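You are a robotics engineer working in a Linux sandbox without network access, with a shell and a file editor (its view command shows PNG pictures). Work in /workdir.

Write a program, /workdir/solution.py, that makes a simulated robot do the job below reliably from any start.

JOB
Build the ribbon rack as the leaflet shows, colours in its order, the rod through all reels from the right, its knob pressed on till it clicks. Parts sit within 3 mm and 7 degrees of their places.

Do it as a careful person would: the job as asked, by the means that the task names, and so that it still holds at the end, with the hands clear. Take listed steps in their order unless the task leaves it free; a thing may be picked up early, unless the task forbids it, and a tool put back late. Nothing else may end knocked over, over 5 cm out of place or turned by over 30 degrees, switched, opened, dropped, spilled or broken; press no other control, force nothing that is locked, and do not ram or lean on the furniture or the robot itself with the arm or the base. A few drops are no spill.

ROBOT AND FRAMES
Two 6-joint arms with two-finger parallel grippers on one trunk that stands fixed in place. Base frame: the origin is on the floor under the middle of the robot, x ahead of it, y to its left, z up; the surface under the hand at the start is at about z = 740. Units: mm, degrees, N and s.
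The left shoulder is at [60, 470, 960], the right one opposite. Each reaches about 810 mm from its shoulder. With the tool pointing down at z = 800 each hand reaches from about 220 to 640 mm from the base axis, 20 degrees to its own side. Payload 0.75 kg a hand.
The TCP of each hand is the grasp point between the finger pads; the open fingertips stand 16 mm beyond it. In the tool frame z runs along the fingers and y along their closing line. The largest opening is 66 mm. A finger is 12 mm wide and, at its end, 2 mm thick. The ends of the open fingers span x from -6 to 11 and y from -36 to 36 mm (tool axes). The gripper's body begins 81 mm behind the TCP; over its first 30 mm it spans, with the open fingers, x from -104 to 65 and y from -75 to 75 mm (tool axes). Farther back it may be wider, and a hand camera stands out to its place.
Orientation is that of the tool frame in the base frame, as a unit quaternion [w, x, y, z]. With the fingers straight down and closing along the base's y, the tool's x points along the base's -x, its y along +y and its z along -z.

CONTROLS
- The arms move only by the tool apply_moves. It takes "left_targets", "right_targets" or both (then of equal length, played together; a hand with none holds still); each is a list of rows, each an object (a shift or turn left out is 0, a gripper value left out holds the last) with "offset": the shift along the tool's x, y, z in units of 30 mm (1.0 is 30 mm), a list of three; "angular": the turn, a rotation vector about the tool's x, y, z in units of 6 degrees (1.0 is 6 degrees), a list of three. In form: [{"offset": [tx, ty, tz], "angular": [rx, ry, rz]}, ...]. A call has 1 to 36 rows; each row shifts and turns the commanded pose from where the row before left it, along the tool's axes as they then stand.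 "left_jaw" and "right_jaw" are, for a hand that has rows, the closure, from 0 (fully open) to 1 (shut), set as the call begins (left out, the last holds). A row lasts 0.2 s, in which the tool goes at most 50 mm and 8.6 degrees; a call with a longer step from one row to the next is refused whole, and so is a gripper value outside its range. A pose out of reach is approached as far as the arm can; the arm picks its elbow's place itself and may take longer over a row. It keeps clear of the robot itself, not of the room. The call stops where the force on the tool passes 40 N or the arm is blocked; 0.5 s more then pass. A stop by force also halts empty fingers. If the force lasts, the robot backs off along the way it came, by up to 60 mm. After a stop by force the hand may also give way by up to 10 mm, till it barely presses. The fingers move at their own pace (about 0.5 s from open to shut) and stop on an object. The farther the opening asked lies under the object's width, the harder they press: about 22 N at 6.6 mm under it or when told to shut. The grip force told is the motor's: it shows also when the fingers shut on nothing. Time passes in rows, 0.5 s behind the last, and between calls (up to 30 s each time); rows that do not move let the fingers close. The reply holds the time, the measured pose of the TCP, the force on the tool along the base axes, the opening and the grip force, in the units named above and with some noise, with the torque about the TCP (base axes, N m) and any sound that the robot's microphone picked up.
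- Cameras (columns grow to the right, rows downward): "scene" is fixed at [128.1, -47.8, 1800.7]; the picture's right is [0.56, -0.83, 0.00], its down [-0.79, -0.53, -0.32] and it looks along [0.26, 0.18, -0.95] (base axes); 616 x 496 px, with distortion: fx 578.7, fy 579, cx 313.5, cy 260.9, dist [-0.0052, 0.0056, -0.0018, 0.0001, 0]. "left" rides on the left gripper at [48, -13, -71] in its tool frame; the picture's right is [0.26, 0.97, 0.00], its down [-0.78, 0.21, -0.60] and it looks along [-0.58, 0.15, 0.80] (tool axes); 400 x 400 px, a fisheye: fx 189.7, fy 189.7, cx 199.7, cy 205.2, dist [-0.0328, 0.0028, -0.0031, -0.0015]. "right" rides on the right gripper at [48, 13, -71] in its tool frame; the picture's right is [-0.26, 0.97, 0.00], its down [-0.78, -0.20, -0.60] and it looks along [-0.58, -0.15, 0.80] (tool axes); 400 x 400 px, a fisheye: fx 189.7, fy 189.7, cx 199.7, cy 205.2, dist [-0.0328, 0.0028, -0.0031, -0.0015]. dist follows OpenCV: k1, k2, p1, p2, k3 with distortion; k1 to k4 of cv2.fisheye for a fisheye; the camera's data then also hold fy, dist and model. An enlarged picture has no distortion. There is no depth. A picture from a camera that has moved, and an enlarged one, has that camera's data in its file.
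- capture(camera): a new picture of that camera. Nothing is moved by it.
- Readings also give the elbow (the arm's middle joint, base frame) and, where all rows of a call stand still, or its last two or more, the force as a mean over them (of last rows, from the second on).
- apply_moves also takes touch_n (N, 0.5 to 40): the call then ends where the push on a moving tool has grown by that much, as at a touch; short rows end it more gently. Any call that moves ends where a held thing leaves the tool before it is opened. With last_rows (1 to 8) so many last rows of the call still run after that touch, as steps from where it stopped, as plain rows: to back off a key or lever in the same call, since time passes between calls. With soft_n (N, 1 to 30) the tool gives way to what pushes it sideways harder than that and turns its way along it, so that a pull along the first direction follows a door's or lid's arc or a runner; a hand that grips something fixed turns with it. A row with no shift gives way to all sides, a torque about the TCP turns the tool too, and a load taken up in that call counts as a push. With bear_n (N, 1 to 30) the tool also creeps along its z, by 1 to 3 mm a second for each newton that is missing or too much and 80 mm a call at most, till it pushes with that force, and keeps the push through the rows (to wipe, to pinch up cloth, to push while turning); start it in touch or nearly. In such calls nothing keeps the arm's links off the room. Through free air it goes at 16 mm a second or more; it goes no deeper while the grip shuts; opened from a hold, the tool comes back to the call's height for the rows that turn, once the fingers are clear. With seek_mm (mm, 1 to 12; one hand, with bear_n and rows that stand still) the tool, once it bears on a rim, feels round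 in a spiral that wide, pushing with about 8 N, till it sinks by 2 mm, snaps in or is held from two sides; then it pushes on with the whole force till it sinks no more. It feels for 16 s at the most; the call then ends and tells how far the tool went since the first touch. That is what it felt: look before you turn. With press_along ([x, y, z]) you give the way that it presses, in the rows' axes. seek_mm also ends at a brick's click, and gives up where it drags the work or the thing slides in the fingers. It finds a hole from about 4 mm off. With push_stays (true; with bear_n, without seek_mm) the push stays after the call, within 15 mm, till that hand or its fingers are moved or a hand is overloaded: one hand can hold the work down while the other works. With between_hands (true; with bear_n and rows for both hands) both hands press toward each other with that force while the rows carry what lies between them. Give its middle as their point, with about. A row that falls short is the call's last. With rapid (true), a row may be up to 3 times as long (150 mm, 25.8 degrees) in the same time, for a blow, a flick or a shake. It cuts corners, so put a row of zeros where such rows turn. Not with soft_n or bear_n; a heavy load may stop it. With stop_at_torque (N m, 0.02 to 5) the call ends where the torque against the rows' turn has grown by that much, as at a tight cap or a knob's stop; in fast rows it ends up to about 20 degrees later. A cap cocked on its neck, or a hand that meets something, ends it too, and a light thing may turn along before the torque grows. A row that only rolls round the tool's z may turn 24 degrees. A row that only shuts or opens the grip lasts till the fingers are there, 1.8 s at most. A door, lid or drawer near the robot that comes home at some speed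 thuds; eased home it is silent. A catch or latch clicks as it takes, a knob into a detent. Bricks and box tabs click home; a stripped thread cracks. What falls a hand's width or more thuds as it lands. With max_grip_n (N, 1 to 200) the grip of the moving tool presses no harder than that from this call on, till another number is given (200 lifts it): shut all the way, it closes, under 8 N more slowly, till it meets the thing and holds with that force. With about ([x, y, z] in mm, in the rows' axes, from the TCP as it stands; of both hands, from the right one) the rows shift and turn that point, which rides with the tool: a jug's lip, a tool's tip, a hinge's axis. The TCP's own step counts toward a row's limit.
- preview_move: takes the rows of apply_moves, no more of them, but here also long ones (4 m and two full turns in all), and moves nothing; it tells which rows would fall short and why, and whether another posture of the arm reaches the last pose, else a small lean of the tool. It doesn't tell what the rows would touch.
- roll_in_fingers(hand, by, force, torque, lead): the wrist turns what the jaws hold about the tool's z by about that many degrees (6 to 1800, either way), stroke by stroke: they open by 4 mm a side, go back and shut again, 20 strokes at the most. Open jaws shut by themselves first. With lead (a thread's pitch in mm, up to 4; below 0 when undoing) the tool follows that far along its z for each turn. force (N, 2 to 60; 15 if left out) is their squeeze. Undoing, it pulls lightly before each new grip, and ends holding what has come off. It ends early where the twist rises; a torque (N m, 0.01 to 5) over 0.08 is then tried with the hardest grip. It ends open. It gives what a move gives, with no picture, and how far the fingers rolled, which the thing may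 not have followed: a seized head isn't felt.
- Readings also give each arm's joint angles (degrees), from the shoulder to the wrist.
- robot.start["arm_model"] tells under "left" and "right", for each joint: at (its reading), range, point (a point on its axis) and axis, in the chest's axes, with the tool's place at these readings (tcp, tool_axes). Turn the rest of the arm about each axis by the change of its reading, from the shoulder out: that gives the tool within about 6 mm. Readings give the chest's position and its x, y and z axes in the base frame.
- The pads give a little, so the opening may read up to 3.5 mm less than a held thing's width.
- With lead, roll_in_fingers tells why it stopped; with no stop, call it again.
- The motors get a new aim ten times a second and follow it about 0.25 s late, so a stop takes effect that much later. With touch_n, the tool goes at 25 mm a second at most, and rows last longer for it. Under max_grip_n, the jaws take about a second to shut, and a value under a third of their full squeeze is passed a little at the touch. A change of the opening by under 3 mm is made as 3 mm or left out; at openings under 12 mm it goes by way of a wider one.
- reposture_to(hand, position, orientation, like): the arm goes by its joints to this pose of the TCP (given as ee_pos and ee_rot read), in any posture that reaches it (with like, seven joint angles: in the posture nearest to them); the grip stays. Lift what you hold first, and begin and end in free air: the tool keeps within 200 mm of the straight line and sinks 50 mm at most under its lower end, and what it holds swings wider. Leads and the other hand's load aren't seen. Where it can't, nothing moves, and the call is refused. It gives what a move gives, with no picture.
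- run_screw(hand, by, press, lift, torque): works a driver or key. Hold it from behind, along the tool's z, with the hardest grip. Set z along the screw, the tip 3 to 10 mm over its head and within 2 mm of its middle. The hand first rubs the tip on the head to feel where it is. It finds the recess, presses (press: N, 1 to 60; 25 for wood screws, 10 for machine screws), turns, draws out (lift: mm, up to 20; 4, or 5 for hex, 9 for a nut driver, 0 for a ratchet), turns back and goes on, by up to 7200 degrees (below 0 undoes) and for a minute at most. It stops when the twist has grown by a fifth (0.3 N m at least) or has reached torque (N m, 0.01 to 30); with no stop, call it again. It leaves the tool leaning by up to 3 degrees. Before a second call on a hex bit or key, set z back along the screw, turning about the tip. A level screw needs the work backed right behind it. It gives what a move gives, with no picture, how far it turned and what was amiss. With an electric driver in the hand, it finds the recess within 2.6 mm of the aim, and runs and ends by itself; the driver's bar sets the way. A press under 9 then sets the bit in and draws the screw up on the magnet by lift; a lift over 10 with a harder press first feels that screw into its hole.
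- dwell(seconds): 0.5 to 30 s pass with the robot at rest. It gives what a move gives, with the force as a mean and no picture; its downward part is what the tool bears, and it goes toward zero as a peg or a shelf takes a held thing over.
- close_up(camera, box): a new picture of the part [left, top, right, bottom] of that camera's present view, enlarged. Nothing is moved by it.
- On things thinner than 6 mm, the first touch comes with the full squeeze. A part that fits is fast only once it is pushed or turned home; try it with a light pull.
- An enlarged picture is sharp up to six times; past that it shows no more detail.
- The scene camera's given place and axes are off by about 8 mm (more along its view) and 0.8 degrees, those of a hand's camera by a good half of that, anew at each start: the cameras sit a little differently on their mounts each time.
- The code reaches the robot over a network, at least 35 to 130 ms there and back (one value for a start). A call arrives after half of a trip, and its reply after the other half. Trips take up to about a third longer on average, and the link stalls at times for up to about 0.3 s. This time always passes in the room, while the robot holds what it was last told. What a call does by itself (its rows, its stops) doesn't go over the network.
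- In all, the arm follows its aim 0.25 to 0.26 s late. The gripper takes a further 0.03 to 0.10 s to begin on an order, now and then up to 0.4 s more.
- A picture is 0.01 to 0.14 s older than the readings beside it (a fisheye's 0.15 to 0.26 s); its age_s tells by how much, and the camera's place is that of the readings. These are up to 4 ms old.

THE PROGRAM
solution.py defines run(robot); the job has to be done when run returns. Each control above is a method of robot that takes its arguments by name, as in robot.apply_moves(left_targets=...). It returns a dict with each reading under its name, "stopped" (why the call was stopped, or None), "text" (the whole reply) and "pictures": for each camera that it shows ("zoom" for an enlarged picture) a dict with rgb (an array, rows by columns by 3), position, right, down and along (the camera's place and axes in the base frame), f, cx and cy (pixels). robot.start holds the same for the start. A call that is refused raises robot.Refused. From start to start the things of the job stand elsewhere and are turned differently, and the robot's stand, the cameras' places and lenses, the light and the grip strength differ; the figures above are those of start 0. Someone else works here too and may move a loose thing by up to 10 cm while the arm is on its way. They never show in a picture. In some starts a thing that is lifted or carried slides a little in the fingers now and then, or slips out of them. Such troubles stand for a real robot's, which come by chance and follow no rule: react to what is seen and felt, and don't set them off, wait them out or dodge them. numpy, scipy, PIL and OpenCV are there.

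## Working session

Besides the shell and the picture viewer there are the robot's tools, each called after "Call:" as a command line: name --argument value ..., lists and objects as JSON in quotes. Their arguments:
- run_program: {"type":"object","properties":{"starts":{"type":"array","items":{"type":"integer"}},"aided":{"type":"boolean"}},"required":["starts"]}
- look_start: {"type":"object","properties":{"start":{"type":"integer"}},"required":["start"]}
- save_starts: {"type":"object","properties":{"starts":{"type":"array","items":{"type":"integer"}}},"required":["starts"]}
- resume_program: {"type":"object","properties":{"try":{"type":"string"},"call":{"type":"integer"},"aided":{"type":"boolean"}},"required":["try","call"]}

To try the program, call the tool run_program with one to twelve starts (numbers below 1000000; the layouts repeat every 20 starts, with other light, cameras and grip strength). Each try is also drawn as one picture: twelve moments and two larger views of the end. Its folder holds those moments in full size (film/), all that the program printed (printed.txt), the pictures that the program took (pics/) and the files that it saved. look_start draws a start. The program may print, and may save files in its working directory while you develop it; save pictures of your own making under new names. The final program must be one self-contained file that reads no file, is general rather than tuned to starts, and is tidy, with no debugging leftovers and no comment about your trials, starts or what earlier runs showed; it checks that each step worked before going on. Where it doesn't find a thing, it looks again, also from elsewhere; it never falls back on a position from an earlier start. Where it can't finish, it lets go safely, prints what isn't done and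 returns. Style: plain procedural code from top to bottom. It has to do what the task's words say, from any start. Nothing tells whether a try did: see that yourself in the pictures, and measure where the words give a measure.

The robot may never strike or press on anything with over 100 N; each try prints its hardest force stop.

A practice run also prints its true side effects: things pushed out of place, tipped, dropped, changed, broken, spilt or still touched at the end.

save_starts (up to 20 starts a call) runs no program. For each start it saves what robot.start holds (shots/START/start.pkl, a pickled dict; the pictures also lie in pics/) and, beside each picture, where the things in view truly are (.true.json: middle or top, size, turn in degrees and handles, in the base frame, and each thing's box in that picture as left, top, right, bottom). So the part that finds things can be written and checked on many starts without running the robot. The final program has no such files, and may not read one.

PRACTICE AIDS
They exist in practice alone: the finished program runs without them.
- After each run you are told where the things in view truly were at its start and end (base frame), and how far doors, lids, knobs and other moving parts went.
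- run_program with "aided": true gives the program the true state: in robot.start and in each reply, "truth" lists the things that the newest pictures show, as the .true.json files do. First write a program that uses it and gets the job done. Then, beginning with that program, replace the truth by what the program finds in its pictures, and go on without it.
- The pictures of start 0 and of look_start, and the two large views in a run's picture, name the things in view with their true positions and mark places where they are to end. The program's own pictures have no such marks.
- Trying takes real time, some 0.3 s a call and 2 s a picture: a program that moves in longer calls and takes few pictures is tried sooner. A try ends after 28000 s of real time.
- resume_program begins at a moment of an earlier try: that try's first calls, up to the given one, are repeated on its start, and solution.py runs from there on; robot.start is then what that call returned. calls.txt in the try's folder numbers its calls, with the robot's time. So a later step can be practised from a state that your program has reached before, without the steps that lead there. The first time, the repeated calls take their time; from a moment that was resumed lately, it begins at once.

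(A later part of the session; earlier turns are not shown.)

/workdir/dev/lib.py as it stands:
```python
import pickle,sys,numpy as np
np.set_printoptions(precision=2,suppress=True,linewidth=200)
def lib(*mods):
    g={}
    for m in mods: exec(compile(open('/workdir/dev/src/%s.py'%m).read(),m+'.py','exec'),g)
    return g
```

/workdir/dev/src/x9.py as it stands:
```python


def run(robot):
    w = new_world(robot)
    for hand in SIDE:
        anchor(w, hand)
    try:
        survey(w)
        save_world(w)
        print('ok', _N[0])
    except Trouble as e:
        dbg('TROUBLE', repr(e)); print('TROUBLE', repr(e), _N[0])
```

```bash
cd /workdir/dev && cat src/find.py src/debug.py; cat t_sim.py
```

```text
# ---------------------------------------------------------------- finding things
# A colour is its brightness and its two colour differences, each against the table's, and how far
# its brightness may stray.

COLOURS = {"pink": (0.08, 0.35, 0.06, 0.35), "wood": (-0.25, 0.21, 0.3, 0.4), "gold": (-0.2, 0.22, 0.42, 0.4),
           "brown": (-0.55, 0.31, 0.25, 0.3), "black": (-0.85, 0.02, 0, 0.35), "white": (0.3, 0.015, 0.04, 0.17),
           "grey": (0, 0, 0, 0.3), "red": (-0.4, 1.1, 0.3, 0.4), "yellow": (-0.05, 0.19, 0.77, 0.4),
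           "green": (-0.34, -0.54, 0.11, 0.4), "blue": (-0.34, -0.33, -0.5, 0.4), "purple": (-0.23, 0.39, -0.31, 0.4)}
RIBBONS = ["red", "yellow", "green", "blue", "purple"]
COLOURS_OF = {"leaflet": ["white"], "base": ["pink"], "knob": ["black"], "bar": ["brown"], "rod": ["gold"], "reel": RIBBONS}
BACKGROUND = np.array([(x, y, TABLE) for x in range(550, 900, 10) for y in range(-300, 400, 10)])
STABLE = {"end": [shift(), turn(EY, 90), turn(EY, -90), turn(EX, 90), turn(EX, -90), turn(EX, 180)],
          "divider": [shift(), turn(EY, 90), turn(EX, 90)], "reel": [shift(), turn(EY, 90)],
          "knob": [turn(EY, 90), turn(EY, -90), shift()], "rod": [turn(EY, -2.6)]}


def stable_lies(kind, step):
    """The ways in which a thing can lie on a level surface, with its middle at the origin."""
    yaws = np.arange(-130, -50, step) if kind == "leaflet" else np.arange(0, 360, step)
    return [turn(EZ, yaw) @ lie @ pose(-BODIES[kind]["centre"]) for lie in STABLE.get(kind, [shift()]) for yaw in yaws]


def tumbled_lies(kind, step):
    """The ways in which a fallen part can lean on other things."""
    most = 20 if kind in ("rod", "bar") else 88
    return [turn(EZ, yaw) @ turn(EY, pitch) @ turn(EX, roll) @ pose(-BODIES[kind]["centre"])
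            for pitch in np.arange(-most if kind in ("end", "knob", "rod") else 0, most, step)
            for yaw in np.arange(0, 360, step / np.cos(np.radians(pitch)))
            for roll in (np.arange(0, 360, step) if kind in ("end", "divider") else [0])]


def against_table(view, back):
    """A picture's colours, taken against the table's."""
    pixels = project(view, apply(back, WORKTOP[::7]))
    seen = sample(view["layers"], pixels[in_picture(view, pixels)][None])[0]
    return view["layers"] - np.median(seen[seen[:, 0] >= np.percentile(seen[:, 0], 40)], axis=0)


def likeness(layers, colours):
    """How much each pixel looks like one of the colours, from 0 to 1."""
    misfits = []
    for light, a, b, stray in (COLOURS[colour] for colour in colours):
        hue = 0.06 + 0.25 * np.hypot(a, b)
        misfits.append(np.sum(((layers - [light, a, b]) / [stray, hue, hue]) ** 2, axis=-1))
    return cv2.GaussianBlur((1 / (1 + np.min(misfits, axis=0) ** 2)).astype(np.float32), (0, 0), 1)


def relief(w):
    """How high the known things stand over each spot of the worktop."""
    top = np.zeros(len(WORKTOP))
    for name in set(w["things"]) - {"leaflet", *(held(w, hand) for hand in SIDE)}:
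        back = inv(where(w, name))
        for planes, _, _ in shape_of(name)["solids"]:
            rate = planes[:, :3] @ back[:3, 2]
            rate[np.abs(rate) < 1e-6] = 1e-6
            levels = -(apply(back, WORKTOP) @ planes[:, :3].T + planes[:, 3]) / rate
            high, low = levels[:, rate > 0].min(axis=1), levels[:, rate < 0].max(axis=1)
            top = np.where(high > low, np.maximum(top, high), top)
    return top.reshape(WORKTOP_CELLS)


def map_at(chart, points):
    """The values that a map of the worktop has under some points."""
    cells = np.rint((points[..., :2] - WORKTOP[0, :2]) / 5).astype(int)
    return chart[np.clip(cells[..., 0], 0, chart.shape[0] - 1), np.clip(cells[..., 1], 0, chart.shape[1] - 1)]


def unexplained(w, camera, view):
    """Which pixels show nothing that is known already, and the edges that nothing known accounts for."""
    back, clear = inv(where(w, camera + " camera")), np.ones(view["light"].shape, np.float32)
    hands = [load_of(w, hand, where(w, hand))[:len(FINGERS) if hand == camera else None] for hand in SIDE]
    for body, T in standing(w) + hands[0] + hands[1]:
        seen = apply(back @ T, body["skin"])
        seen = seen[seen[:, 2] > 0.3 * np.linalg.norm(seen, axis=1)]
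        if len(seen) > 2:
            cv2.fillConvexPoly(clear, cv2.convexHull(project(view, seen).astype(np.int32)), 0)
    known = np.zeros((8,) + clear.shape, np.uint8)
    for name in w["things"]:
        T = back @ where(w, name)
        points, tangents, _ = visible_edges(view, shape_of(name), T, screens(w, camera, name))
        pixels, normals, _ = linearise(view, T, points, tangents)
        for k in (-1, 0, 1):
            known[(direction_bins(normals) + k) % 8, *np.rint(pixels[:, ::-1].T).astype(int)] = 1
    return clear, edge_maps(view, 5, [1 - cv2.dilate(layer, np.ones((5, 5), np.uint8)) for layer in known])


def probes(view, shape, T, count=48):
    """Points on the edges that a shape at T shows (with their directions in the picture), just inside
    its outline, and just outside."""
    eye = inv(T)[:3, 3]
    points, tangents, _ = outline(shape, eye)
    some = np.random.default_rng(0).permutation(len(points))[:8 * count]
    some = some[~hidden(points[some], eye, shape["solids"])]
    points, tangents = points[some], tangents[some]
    aside = np.cross(points - eye, tangents)
    aside *= np.resize([1, -1, 1.7, -1.7, 2.6, -2.6], len(aside))[:, None] / (np.linalg.norm(aside, axis=1, keepdims=True) + 1e-9)
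    inner, outer = points + 3.5 * aside, points + 5.5 * aside
    inner = inner[hidden(2 * inner - eye, eye, shape["solids"], 0)]
    outer = outer[~hidden(2 * outer - eye, eye, shape["solids"], 4)]
    normals = linearise(view, T, points[:count], tangents[:count])[1]
    return points[:count], direction_bins(normals), inner[:count], outer[:count]


def mean_under(view, seen, image, *layer):
    """The mean of an image under each row of points (camera frame)."""
    pixels = project(view, seen)
    inside = in_picture(view, pixels, 0)
    columns, rows = np.rint(np.moveaxis(pixels, 2, 0) * inside).astype(int)
    return (image[(*layer, rows, columns)] * inside).sum(axis=1) / np.maximum(inside.sum(axis=1), 0.7 * seen.shape[1] + 1)


def likely_poses(view, back, shape, skin, lies, spots, heights, shade, clear, edges):
    """The poses, each a lie set down over a spot, in which a shape best covers its colour and lies on edges."""
    rise = -apply(lies[0], skin)[:, 2].min() + map_at(heights, spots)
    filling, around = shade * (0.6 + 0.4 * clear), shade * clear
    spots = spots[mean_under(view, apply(back, spots + np.outer(rise, EZ))[:, None], cv2.dilate(cv2.blur(filling, (5, 5)), np.ones((9, 9)))) > 0.2]
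    found, tiles = [], np.unique(spots[:, :2] // 200, axis=0, return_inverse=True)[1].ravel()
    for tile in np.unique(tiles):
        for lie in lies:
            near, feet = spots[tiles == tile], apply(lie, skin)
            near[:, 2] += (map_at(heights, near[:, None] + feet) - feet[:, 2]).max(axis=1)
            on, bins, inner, outer = probes(view, shape, back @ pose(near.mean(axis=0)) @ lie)
            on, inner, outer = (apply(back, near)[:, None] + apply(lie, p) @ back[:3, :3].T for p in (on, inner, outer))
            score = (mean_under(view, inner, filling) - 0.8 * mean_under(view, outer, around)) * (0.2 + mean_under(view, on, edges, bins))
            found += [(score[k], pose(near[k]) @ lie) for k in np.argsort(-score)[:2]]
    return found


def best_fit(w, camera, view, name, parent, options, shape=None, aside=np.inf, least=0.35):
    """Tries a thing in several poses, each with its spread, and keeps the one that the picture shows best."""
    merits = []
    for T, spread in options:
        hang(w, name, parent, T, spread)
        fit = match(w, camera, [view], name, shape, aside)
        merits.append(fit["match"] - 0.003 * np.linalg.slogdet(spread)[1] if fit else -np.inf)
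    hang(w, name, parent, *options[int(np.argmax(merits))])
    return observe(w, camera, [view], name, least, shape, aside)


def sight(w, camera, name, shape, colours, fell_at):
    """Seeks a thing in a wide picture and checks the likeliest places in enlarged ones.
    Returns the picture that showed it."""
    kind, body = kind_of(name), body_of(name)
    ground = BACKGROUND if kind == "leaflet" else WORKTOP
    view = snap(w, camera, np.vstack([WORKTOP, ground + body["half"][2] * 2 * EZ]), 0)
    for other in ("stand", "base", "rest"):
        if other in w["things"]:
            observe(w, camera, [view], other, 0.45)
    back, step = inv(where(w, camera + " camera")), np.clip(650 / np.linalg.norm(body["half"]), 4, 20)
    scene = (relief(w), likeness(against_table(view, back), colours), *unexplained(w, camera, view))
    skin = np.unique(np.vstack([shape["corners"], body["skin"][::5]]).round(1), axis=0) if name in SEAT else body["skin"][:8]
    options = [(score + 0.03, T, True) for score, T in likely_poses(view, back, shape, skin, stable_lies(kind, step), ground, *scene)]
    if fell_at is not None:
        spots = ground[np.linalg.norm((ground - fell_at)[:, :2], axis=1) < 130]
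        options += [(score, T, False) for score, T in likely_poses(view, back, shape, skin, tumbled_lies(kind, 1.2 * step), spots, *scene)]
    options = sorted((option for option in options if option[0] > 0.2), key=lambda option: -option[0])[:400]
    flip = pose(body["centre"]) @ turn(EZ, 180) @ pose(-body["centre"])
    for _ in range(3):
        if not options:
            break
        middle, tries = apply(options[0][1], body["centre"]), []
        here = [np.linalg.norm(apply(T, body["centre"]) - middle) < 45 for _, T, _ in options]
        for (_, T, stable), near in zip(options, here):
            if near and len(tries) < (4 if fell_at is None else 20) and all(np.abs(apply(T, skin) - apply(U, skin)).max() > 9 for U, _ in tries):
                level = stable and name != "leaflet" and (over_table([(body, T)]) < 1 or name == "bar")
                tries += [(U, upright_spread(U, 60, *((0.3, 0.1) if level else (6, 1 if stable else 7)), 0.6 * step, body["centre"]))
                          for U in (T, T @ flip)[:1 if name == "leaflet" else 2]]
        options = [option for option, near in zip(options, here) if not near]
        zoom = snap(w, camera, apply(tries[0][0], shape["corners"]), 0.025 if camera == "scene" else 0.1)
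        if best_fit(w, camera, zoom, name, None, tries, shape, 8, 0.47) and not any(
                np.linalg.norm(middle_of(w, other) - middle_of(w, name)) < 8 for other in w["things"] if other != name):
            return zoom
        forget(w, name)
    return None


def cameras(w, near, direction):
    """The scene camera, and then the free hands' cameras as they are taken over the table."""
    for hand in SIDE:
        park(w, hand)
    yield "scene"
    points = [np.array([x, y, TABLE]) for x in (290, 440) for y in (-330, -110, 110, 330)]
    for point in [near] + sorted(points, key=lambda point: np.linalg.norm(point - near)):
        hand = "left" if point[1] > -20 else "right"
        if not held(w, hand) and viewpoints(w, hand, point, 210):
            park(w, other_hand(hand))
            watch(w, hand, point, direction, distances=(210,))
            yield hand


def confirm(w, name):
    """Looks at a fallen part from two sides. Tells whether it is there."""
    point = middle_of(w, name)
    hand = max(SIDE, key=lambda hand: len(viewpoints(w, hand, point, 170)) * (not held(w, hand)))
    ready(w, hand)
    seen = []
    for side in (1, -1):
        watch(w, hand, point, where(w, name)[:3, 0] * side * [1, 1, 0] + [0.3, 0.3 * side, -1.3])
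        around = [other for other in ("stand", "base", "cradle", "rest") if np.linalg.norm(middle_of(w, other) - point) < 170]
        seen.append(look(w, hand, corners_of(w, name), around + [name], 0.25)[-1])
    return any(seen)


def find(w, name):
    """Looks for a thing, with all that stands on it, until a camera shows it. Returns that camera and its picture."""
    load = [other for other in w["parent"] if w["parent"][other] == name]
    shape = joined([(shape_of(name), np.zeros(3))] + [(shape_of(other), w["value"][other][:3, 3]) for other in load])
    colours = [c for other in [name] + load for c in w["colour"].get(other) or COLOURS_OF.get(kind_of(other), ["wood"])]
    fell_at = middle_of(w, name) if name in SEAT and name in w["value"] else None
    near = middle_of(w, name) * [1, 1, 0] + TABLE * EZ if name in w["value"] else np.array([370, 0, TABLE])
    forget(w, name)
    for camera in cameras(w, near, [1 if name == "leaflet" else 0.2, 0, -1]):
        view = sight(w, camera, name, shape, colours, fell_at)
        if view and (fell_at is None or confirm(w, name)):
            w["things"] += load
            return camera, view
        forget(w, name)
    raise Trouble("no camera shows the " + name)


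def ribbons_at(w, camera, view, patches):
    """The ribbon colour of each of five patches of points in the room."""
    back = inv(where(w, camera + " camera"))
    hues = [sample(view["layers"], project(view, apply(back, patch))[None])[0, :, 1:] for patch in patches]
    fits = np.array([[np.mean(hue @ unit(COLOURS[colour][1:3]) > 0.85 * np.linalg.norm(hue, axis=1) + 0.02)
                      for colour in RIBBONS] for hue in hues])
    order = linear_sum_assignment(-fits)[1]
    if fits[np.arange(5), order].min() < 0.2:
        raise Trouble("the ribbons' colours cannot be made out")
    return [RIBBONS[k] for k in order]


def map_table(w):
    """Maps how far each spot lies inside what is surely table: what looks like it, and what lies between the things."""
    view, back = snap(w, "scene", WORKTOP, 0), inv(where(w, "scene camera"))
    bare = mean_under(view, apply(back, WORKTOP)[:, None], likeness(against_table(view, back), ["grey"])) > 0.3
    fence = ConvexHull(np.vstack([corners_of(w, name)[:, :2] for name in w["things"]])).equations
    table = bare | ((WORKTOP[:, :2] @ fence[:, :2].T + fence[:, 2]).max(axis=1) < 0)
    table = cv2.morphologyEx(table.reshape(WORKTOP_CELLS).astype(np.uint8), cv2.MORPH_CLOSE, np.ones((5, 5), np.uint8))
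    w["table"] = 5 * cv2.distanceTransform(np.pad(table, 1), cv2.DIST_L2, 3)[1:-1, 1:-1]


def survey(w):
    """Finds all the things, and reads the order of the colours from the leaflet's view from above."""
    camera, view = find(w, "leaflet")
    stripes = [[on_leaflet(66 + 18.4 * k + dx, up) for dx in (-2, 0, 2) for up in range(40, 62, 3)] for k in range(5)]
    order = ribbons_at(w, camera, view, apply(where(w, "leaflet"), stripes))
    in_slot, on_rails = spread_of([0.3, 0.7, 0.1], [0.1, 0.4, 0.3]), spread_of([1.5, 0.4, 0.3], [0.01, 0.5, 1])
    for name, x in zip(("end 0", "divider 3", "divider 2", "divider 1", "divider 0", "end 1"), range(-100, 101, 40)):
        believe(w, name, shift(x, 0, 6), in_slot, "stand")
    places = [shift(x, 0, 38) for x in range(-108, 109, 54)]
    for name, T in zip(REELS, places):
        believe(w, name, T, on_rails, "cradle")
    believe(w, "rod", shift(70, 30, 20), spread_of([3, 2, 0.3], [0.01, 0.2, 1.5]), "rest")
    find(w, "base")
    camera, view = find(w, "stand")
    for name in ("end 0", "end 1"):
        best_fit(w, camera, view, name, "stand", [(w["value"][name] @ turn(EZ, a), in_slot) for a in (0, 180)])
    camera, view = find(w, "cradle")
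    bands = [apply(where(w, "cradle") @ T, ring(0, 0, 0, 27.5, 48)[6:19]) for T in places]
    for colour, T in zip(ribbons_at(w, camera, view, bands), places):
        hang(w, REELS[order.index(colour)], "cradle", T, on_rails)
    w["colour"] = {name: [colour] for name, colour in zip(REELS, order)}
    camera, view = find(w, "rest")
    observe(w, camera, [view], "rod")
    find(w, "bar")
    find(w, "knob")
    map_table(w)


# ======== DEV ONLY
import pickle, time as _time
from PIL import Image as _Image
np.set_printoptions(precision=2,suppress=True,linewidth=200)
_LOG=open('log.txt','w'); _N=[0]; _CALLS=[]; _SHOT={}; _QUIET=[0]
def dbg(*a):
    print('[%d]'%_N[0],*a,file=_LOG,flush=True)
class _Wrap:
    def __init__(s,r): s._r=r; s.start=r.start; s.Refused=r.Refused
    def __getattr__(s,n):
        def f(**k):
            try: r=getattr(s._r,n)(**k)
            except s.Refused as e:
                dbg('REFUSED',n,e); _CALLS.append((n,k,str(e))); raise
            _N[0]+=1
            _CALLS.append((n,k,{a:({c:{x:y for x,y in p.items() if x!='rgb'} for c,p in b.items()} if a=='pictures' else b) for a,b in r.items()}))
            if r.get('stopped'): dbg('STOPPED',r['stopped'])
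            extra=[l for l in r['text'].split('\n') if 'click' in l or not l.startswith(('time','left','right','chest','stopped')) and 'of its own' not in l and l!='taken']
            if extra: dbg('TEXT',extra)
            return r
        return f
def _draw(w,camera,view,name,fit,shape=None):
    key=id(view)
    if key not in _SHOT:
        _SHOT.clear() if len(_SHOT)>6 else None
        _SHOT[key]=(view,'ov_%04d_%s_%d.jpg'%(_N[0],camera[0],len(_SHOT)),cv2.resize(view['rgb'],None,fx=1.5,fy=1.5,interpolation=cv2.INTER_CUBIC),[])
    _,fn,im,names=_SHOT[key]
    shape=shape or (finger_shape(opening(w,name)) if name in SIDE else shape_of(name))
    col=[(0,255,0),(0,255,255),(255,255,0),(255,0,255)][len(names)%4]; names.append(name)
    pts=visible_edges(view,shape,fit['pose'],screens(w,camera,name))[0]
    for u in project(view,apply(fit['pose'],pts)) if len(pts) else []:
        cv2.circle(im,(int(((u[0]+.5)*1.5-.5)*16),int(((u[1]+.5)*1.5-.5)*16)),11,col,-1,cv2.LINE_AA,4)
    cv2.putText(im,'%d %s %.2f'%(_N[0],name,fit['match']),(4,14*len(names)),0,.45,col,1,cv2.LINE_AA)
    _Image.fromarray(im).save(fn,quality=88)
_match=match
def match(w,camera,views,name,*a,**k):
    t=_time.time()
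    fit=_match(w,camera,views,name,*a,**k)
    if fit is None: dbg('  match',camera,name,None)
    else:
        dbg('  match',camera,name,'n',fit['count'],'m %.2f odd %.1f'%(fit['match'],fit['odd']),'chg',fit['change']*[1,1,1,57.3,57.3,57.3],'sd',np.sqrt(np.diag(np.linalg.inv(np.linalg.inv(fit['spread'])+fit['info'])))*[1,1,1,57.3,57.3,57.3],'%.1fs'%(_time.time()-t))
        if not _QUIET[0]:
            for v in views: _draw(w,camera,v,name,fit,*a[:1])
    return fit
_best_fit=best_fit; _observe=observe
def best_fit(*a,**k):
    _QUIET[0]=1
    try: return _best_fit(*a,**k)
    finally: _QUIET[0]=0
def observe(*a,**k):
    _QUIET[0]=0
    return _observe(*a,**k)
_likely=likely_poses
def likely_poses(*a):
    t=_time.time(); r=_likely(*a); dbg('  likely',len(a[4]),[(round(float(s),2),T[:3,3].round().tolist(),round(yaw_of(T))) for s,T in sorted(r,key=lambda o:-o[0])[:3]],'%.1fs'%(_time.time()-t)); return r
_find=find
def find(w,name,*a,**k):
    dbg('FIND',name); r=_find(w,name,*a,**k); T=where(w,name); dbg('FOUND',name,r[0],T[:3,3].round(1),'yaw %.1f'%yaw_of(T),'up',T[2,:3]); return r
_settle=settle
def settle(w,hand,goal,frame,limits,point=PINCH,*a,**k):
    n=_N[0]; o0=miss(w,hand,goal,point); R=frame[:3,:3].T
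    ok=_settle(w,hand,goal,frame,limits,point,*a,**k); o=miss(w,hand,goal,point)
    dbg('  settle',hand,ok,_N[0]-n,'from',R@o0[0],R@np.degrees(o0[1]),'to',R@o[0],R@np.degrees(o[1]))
    return ok
_travel=travel
def travel(w,hand,goal,*a,**k):
    t=_time.time(); _travel(w,hand,goal,*a,**k); o=miss(w,hand,goal,PINCH)
    dbg('  travel',hand,'at',where(w,hand)[:3,3].round(1),'miss',o[0],np.degrees(o[1]),'room %.0f'%room_at(hand,goal),'w',opening(w,hand),'%.1fs'%(_time.time()-t))
_set_jaw=set_jaw
def set_jaw(w,hand,width):
    _set_jaw(w,hand,width); dbg('  jaw',hand,width,opening(w,hand),w['reply'][hand+'_grip_force'])
_DEG=np.array([1,1,1,57.3,57.3,57.3])
_see_work=see_work
def see_work(w,hand,*a,**k):
    _see_work(w,hand,*a,**k); n=held(w,hand); dbg('  WORK',n,six(inv(SEAT[n])@between(w,'base',n))*_DEG)
_check_seat=check_seat
def check_seat(w,hand,name,*a,**k):
    r=_check_seat(w,hand,name,*a,**k); dbg('  SEAT',name,six(r)*_DEG); return r
_move=move
def move(w,hand,goals,*a,**k):
    _move(w,hand,goals,*a,**k); o=miss(w,hand,goals[-1],PINCH)
    dbg('  move',hand,'at',where(w,hand)[:3,3].round(1),'miss',o[0],np.degrees(o[1]),'F',w['reply'][hand+'_force'],'w',opening(w,hand))
_squeeze=squeeze
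def squeeze(w,pushes,bias):
    r=_squeeze(w,pushes,bias); dbg('  press %.0f'%np.linalg.norm(pushes['left'][1]),r,'knob',(between(w,'base','knob')-SEAT['knob'])[:3,3],'rod',(between(w,'base','rod')-SEAT['rod'])[:3,3],w['reply']['left_mean force'],w['reply']['right_mean force']); return r
_centre_rod=centre_rod
def centre_rod(w):
    _centre_rod(w); dbg('  CENTRED',{n:round(float((between(w,'base',n)-SEAT[n])[0,3]),1) for n in list(SEAT)[:13]})
def save_world(w):
    pickle.dump({k:v for k,v in w.items() if k not in ('robot','reply')},open('w_%d.pkl'%_N[0],'wb'))
def load_world(robot):
    """resume: /workdir/dev/resume.txt lists run folders; the one whose saved time fits is taken"""
    import glob
    best=None
    for line in open('/workdir/dev/resume.txt').read().split('\n'):
        if line.strip():
            run,n=line.split(); w=pickle.load(open('/workdir/runs/%s/w_%s.pkl'%(run,n),'rb'))
            d=sum(np.linalg.norm(w['read'][h][:3,3]-robot.start[h+'_ee_pos']) for h in SIDE)
            if best is None or d<best[0]: best=(d,w,int(n),run)
    d,w,n,run=best; _N[0]=n; w['robot']=robot; take_reply(w,robot.start); dbg('RESUMED',run,n,d)
    return w
_run=run
def run(robot):
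    r=_Wrap(robot)
    try: _run(r)
    finally: pickle.dump(dict(start=robot.start,calls=_CALLS),open('calls.pkl','wb'))
# offline check: a fake robot that answers close_up from the start picture
from lib import *
import cv2,os
g=lib('geo','shape','parts','fit','belief','room','move','grip','site','find','steps'); os.makedirs('/tmp/sim',exist_ok=True); os.chdir('/tmp/sim')
exec(open("/workdir/dev/src/x9.py").read(),g); exec(open('/workdir/dev/src/debug.py').read(),g)
class R:
    def close_up(s,camera,box):
        p=dict(s.start['pictures'][camera]); l,t,r,b=box; k=min(616/(r-l),496/(b-t))
        p['rgb']=cv2.resize(p['rgb'][t:b,l:r],None,fx=k,fy=k,interpolation=cv2.INTER_CUBIC); p['f']*=k; p['cx']=(p['cx']-l+.5)*k-.5; p['cy']=(p['cy']-t+.5)*k-.5
        return {'pictures':{'zoom':p}}
g['LEAST']=.3; g['cameras']=lambda *a: iter(['scene'])
r=R(); r.start=pickle.load(open(f'/workdir/shots/{sys.argv[1]}/start.pkl','rb')); w=g['new_world'](r)
try: g['survey'](w)
except g['Trouble'] as e: print(e)
print(w['colour']); print({n:w['value'][n][0,3] for n in g['REELS'] if n in w['value']})
```

View /workdir/start0/pics/000_scene.png

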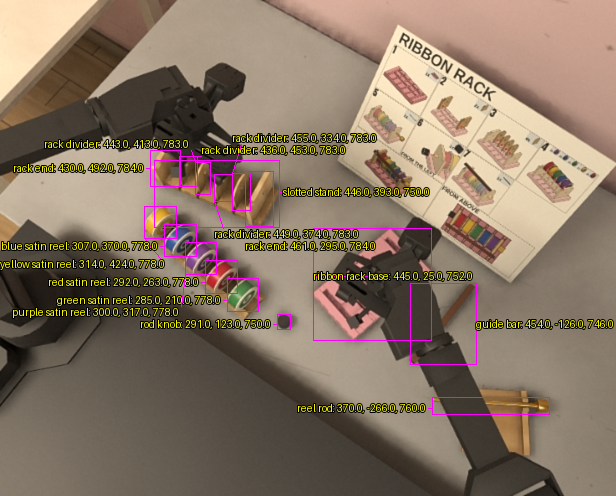

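```bash
cd /workdir/dev && cat ed.py lib.py mont.py layouts.py; ls ../runs | tail -40; ls
```

```text
def sub(f,a,b,c=1):
    s=open('/workdir/dev/src/'+f).read(); assert s.count(a)>=1,(f,a); open('/workdir/dev/src/'+f,'w').write(s.replace(a,b) if c==0 else s.replace(a,b,c))
import pickle,sys,numpy as np
np.set_printoptions(precision=2,suppress=True,linewidth=200)
def lib(*mods):
    g={}
    for m in mods: exec(compile(open('/workdir/dev/src/%s.py'%m).read(),m+'.py','exec'),g)
    return g
import sys
from PIL import Image
def mont(files,cols,out='/workdir/dev/v.png',scale=1.0):
    ims=[Image.open(f).convert('RGB') if isinstance(f,str) else Image.fromarray(f) for f in files]
    ims=[i.resize((int(i.width*scale),int(i.height*scale)),Image.LANCZOS) if scale!=1 else i for i in ims]
    w=max(i.width for i in ims);h=max(i.height for i in ims)
    rows=(len(ims)+cols-1)//cols
    W=Image.new('RGB',(w*cols,h*rows))
    for k,i in enumerate(ims): W.paste(i,((k%cols)*w,(k//cols)*h))
    W.save(out)
if __name__=='__main__':
    mont(sys.argv[3:],int(sys.argv[1]),scale=float(sys.argv[2]))
import json,numpy as np,cv2
def things(n):
    T={}
    for c in ['scene','left','right']:
        for t in json.load(open(f'/workdir/shots/{n}/pics/000_{c}.true.json'))['things']:
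            T.setdefault((t['name'],tuple(t['centre'])),t)
    return list(T.values())
if __name__=='__main__':
    S=0.33
    W=np.full((4*250,5*400,3),255,np.uint8)
    names=set()
    for n in range(20):
        im=np.full((250,400,3),255,np.uint8)
        P=lambda x,y:(int(200-y*S),int(250-x*S))
        for s in (470,-470): cv2.circle(im,P(60,s),int(595*S),(200,200,200),1)
        for t in things(n):
            names.add((t['name'],tuple(t['size'])))
            a=np.radians(t['yaw']);sx,sy,sz=t['size']
            if 'reel' in t['name'] and 'satin' in t['name']: sx,sy=24,58
            if t['name']=='reel rod': sx,sy=10,202
            u=np.array([np.cos(a),np.sin(a)]);v=np.array([-u[1],u[0]])
            c=np.array(t['centre'][:2])
            pts=np.array([P(*(c+i*u*sx/2+j*v*sy/2)) for i,j in[(-1,-1),(1,-1),(1,1),(-1,1)]])
            col={'ribbon rack base':(180,100,255),'reel rod':(0,160,220),'guide bar':(0,0,120),'rod knob':(0,0,0)}.get(t['name'],(50,120,50))
            cv2.polylines(im,[pts],True,col,1,cv2.LINE_AA)
            if t['name']=='ribbon rack base': cv2.circle(im,P(*(c-v*45)),3,col,-1)
        cv2.putText(im,str(n),(5,20),0,0.6,(0,0,0));cv2.rectangle(im,(0,0),(399,249),(0,0,0))
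        W[n//5*250:n//5*250+250,n%5*400:n%5*400+400]=im
    cv2.imwrite('/workdir/dev/v.png',W);print(names)
005_start2
006_start3
007_start3
008_start15
008_start17
008_start8
009_start15
009_start17
010_start17
011_start15
011_start8
012_start15
012_start8
013_start8
014_start8
015_start8
016_start8
017_start8
018_start8
019_start15
020_start0
020_start1
020_start10
020_start13
020_start14
020_start2
020_start3
020_start4
020_start5
020_start6
020_start7
020_start9
021_start1
021_start13
021_start16
021_start17
021_start19
021_start5
021_start8
021_start9
__pycache__
basefits.pkl
basefits2.pkl
build.sh
dims.py
ed.py
layouts.py
lib.py
m0.png
m1.png
m2.png
m3.png
mont.py
o1.txt
o2.txt
resume.txt
src
src_020
t.py
t_arm.py
t_base.py
t_col.py
t_col2.py
t_find.py
t_fing.py
t_fing2.py
t_fr.py
t_fr2.py
t_fr3.py
t_j.py
t_k.py
t_knob.py
t_leaf.py
t_leaf2.py
t_leaf3.py
t_pl.py
t_plat.py
t_rr.py
t_sim.py
t_site.py
t_tr.py
u.py
v.png
v0.png
v10.png
v2.png
```

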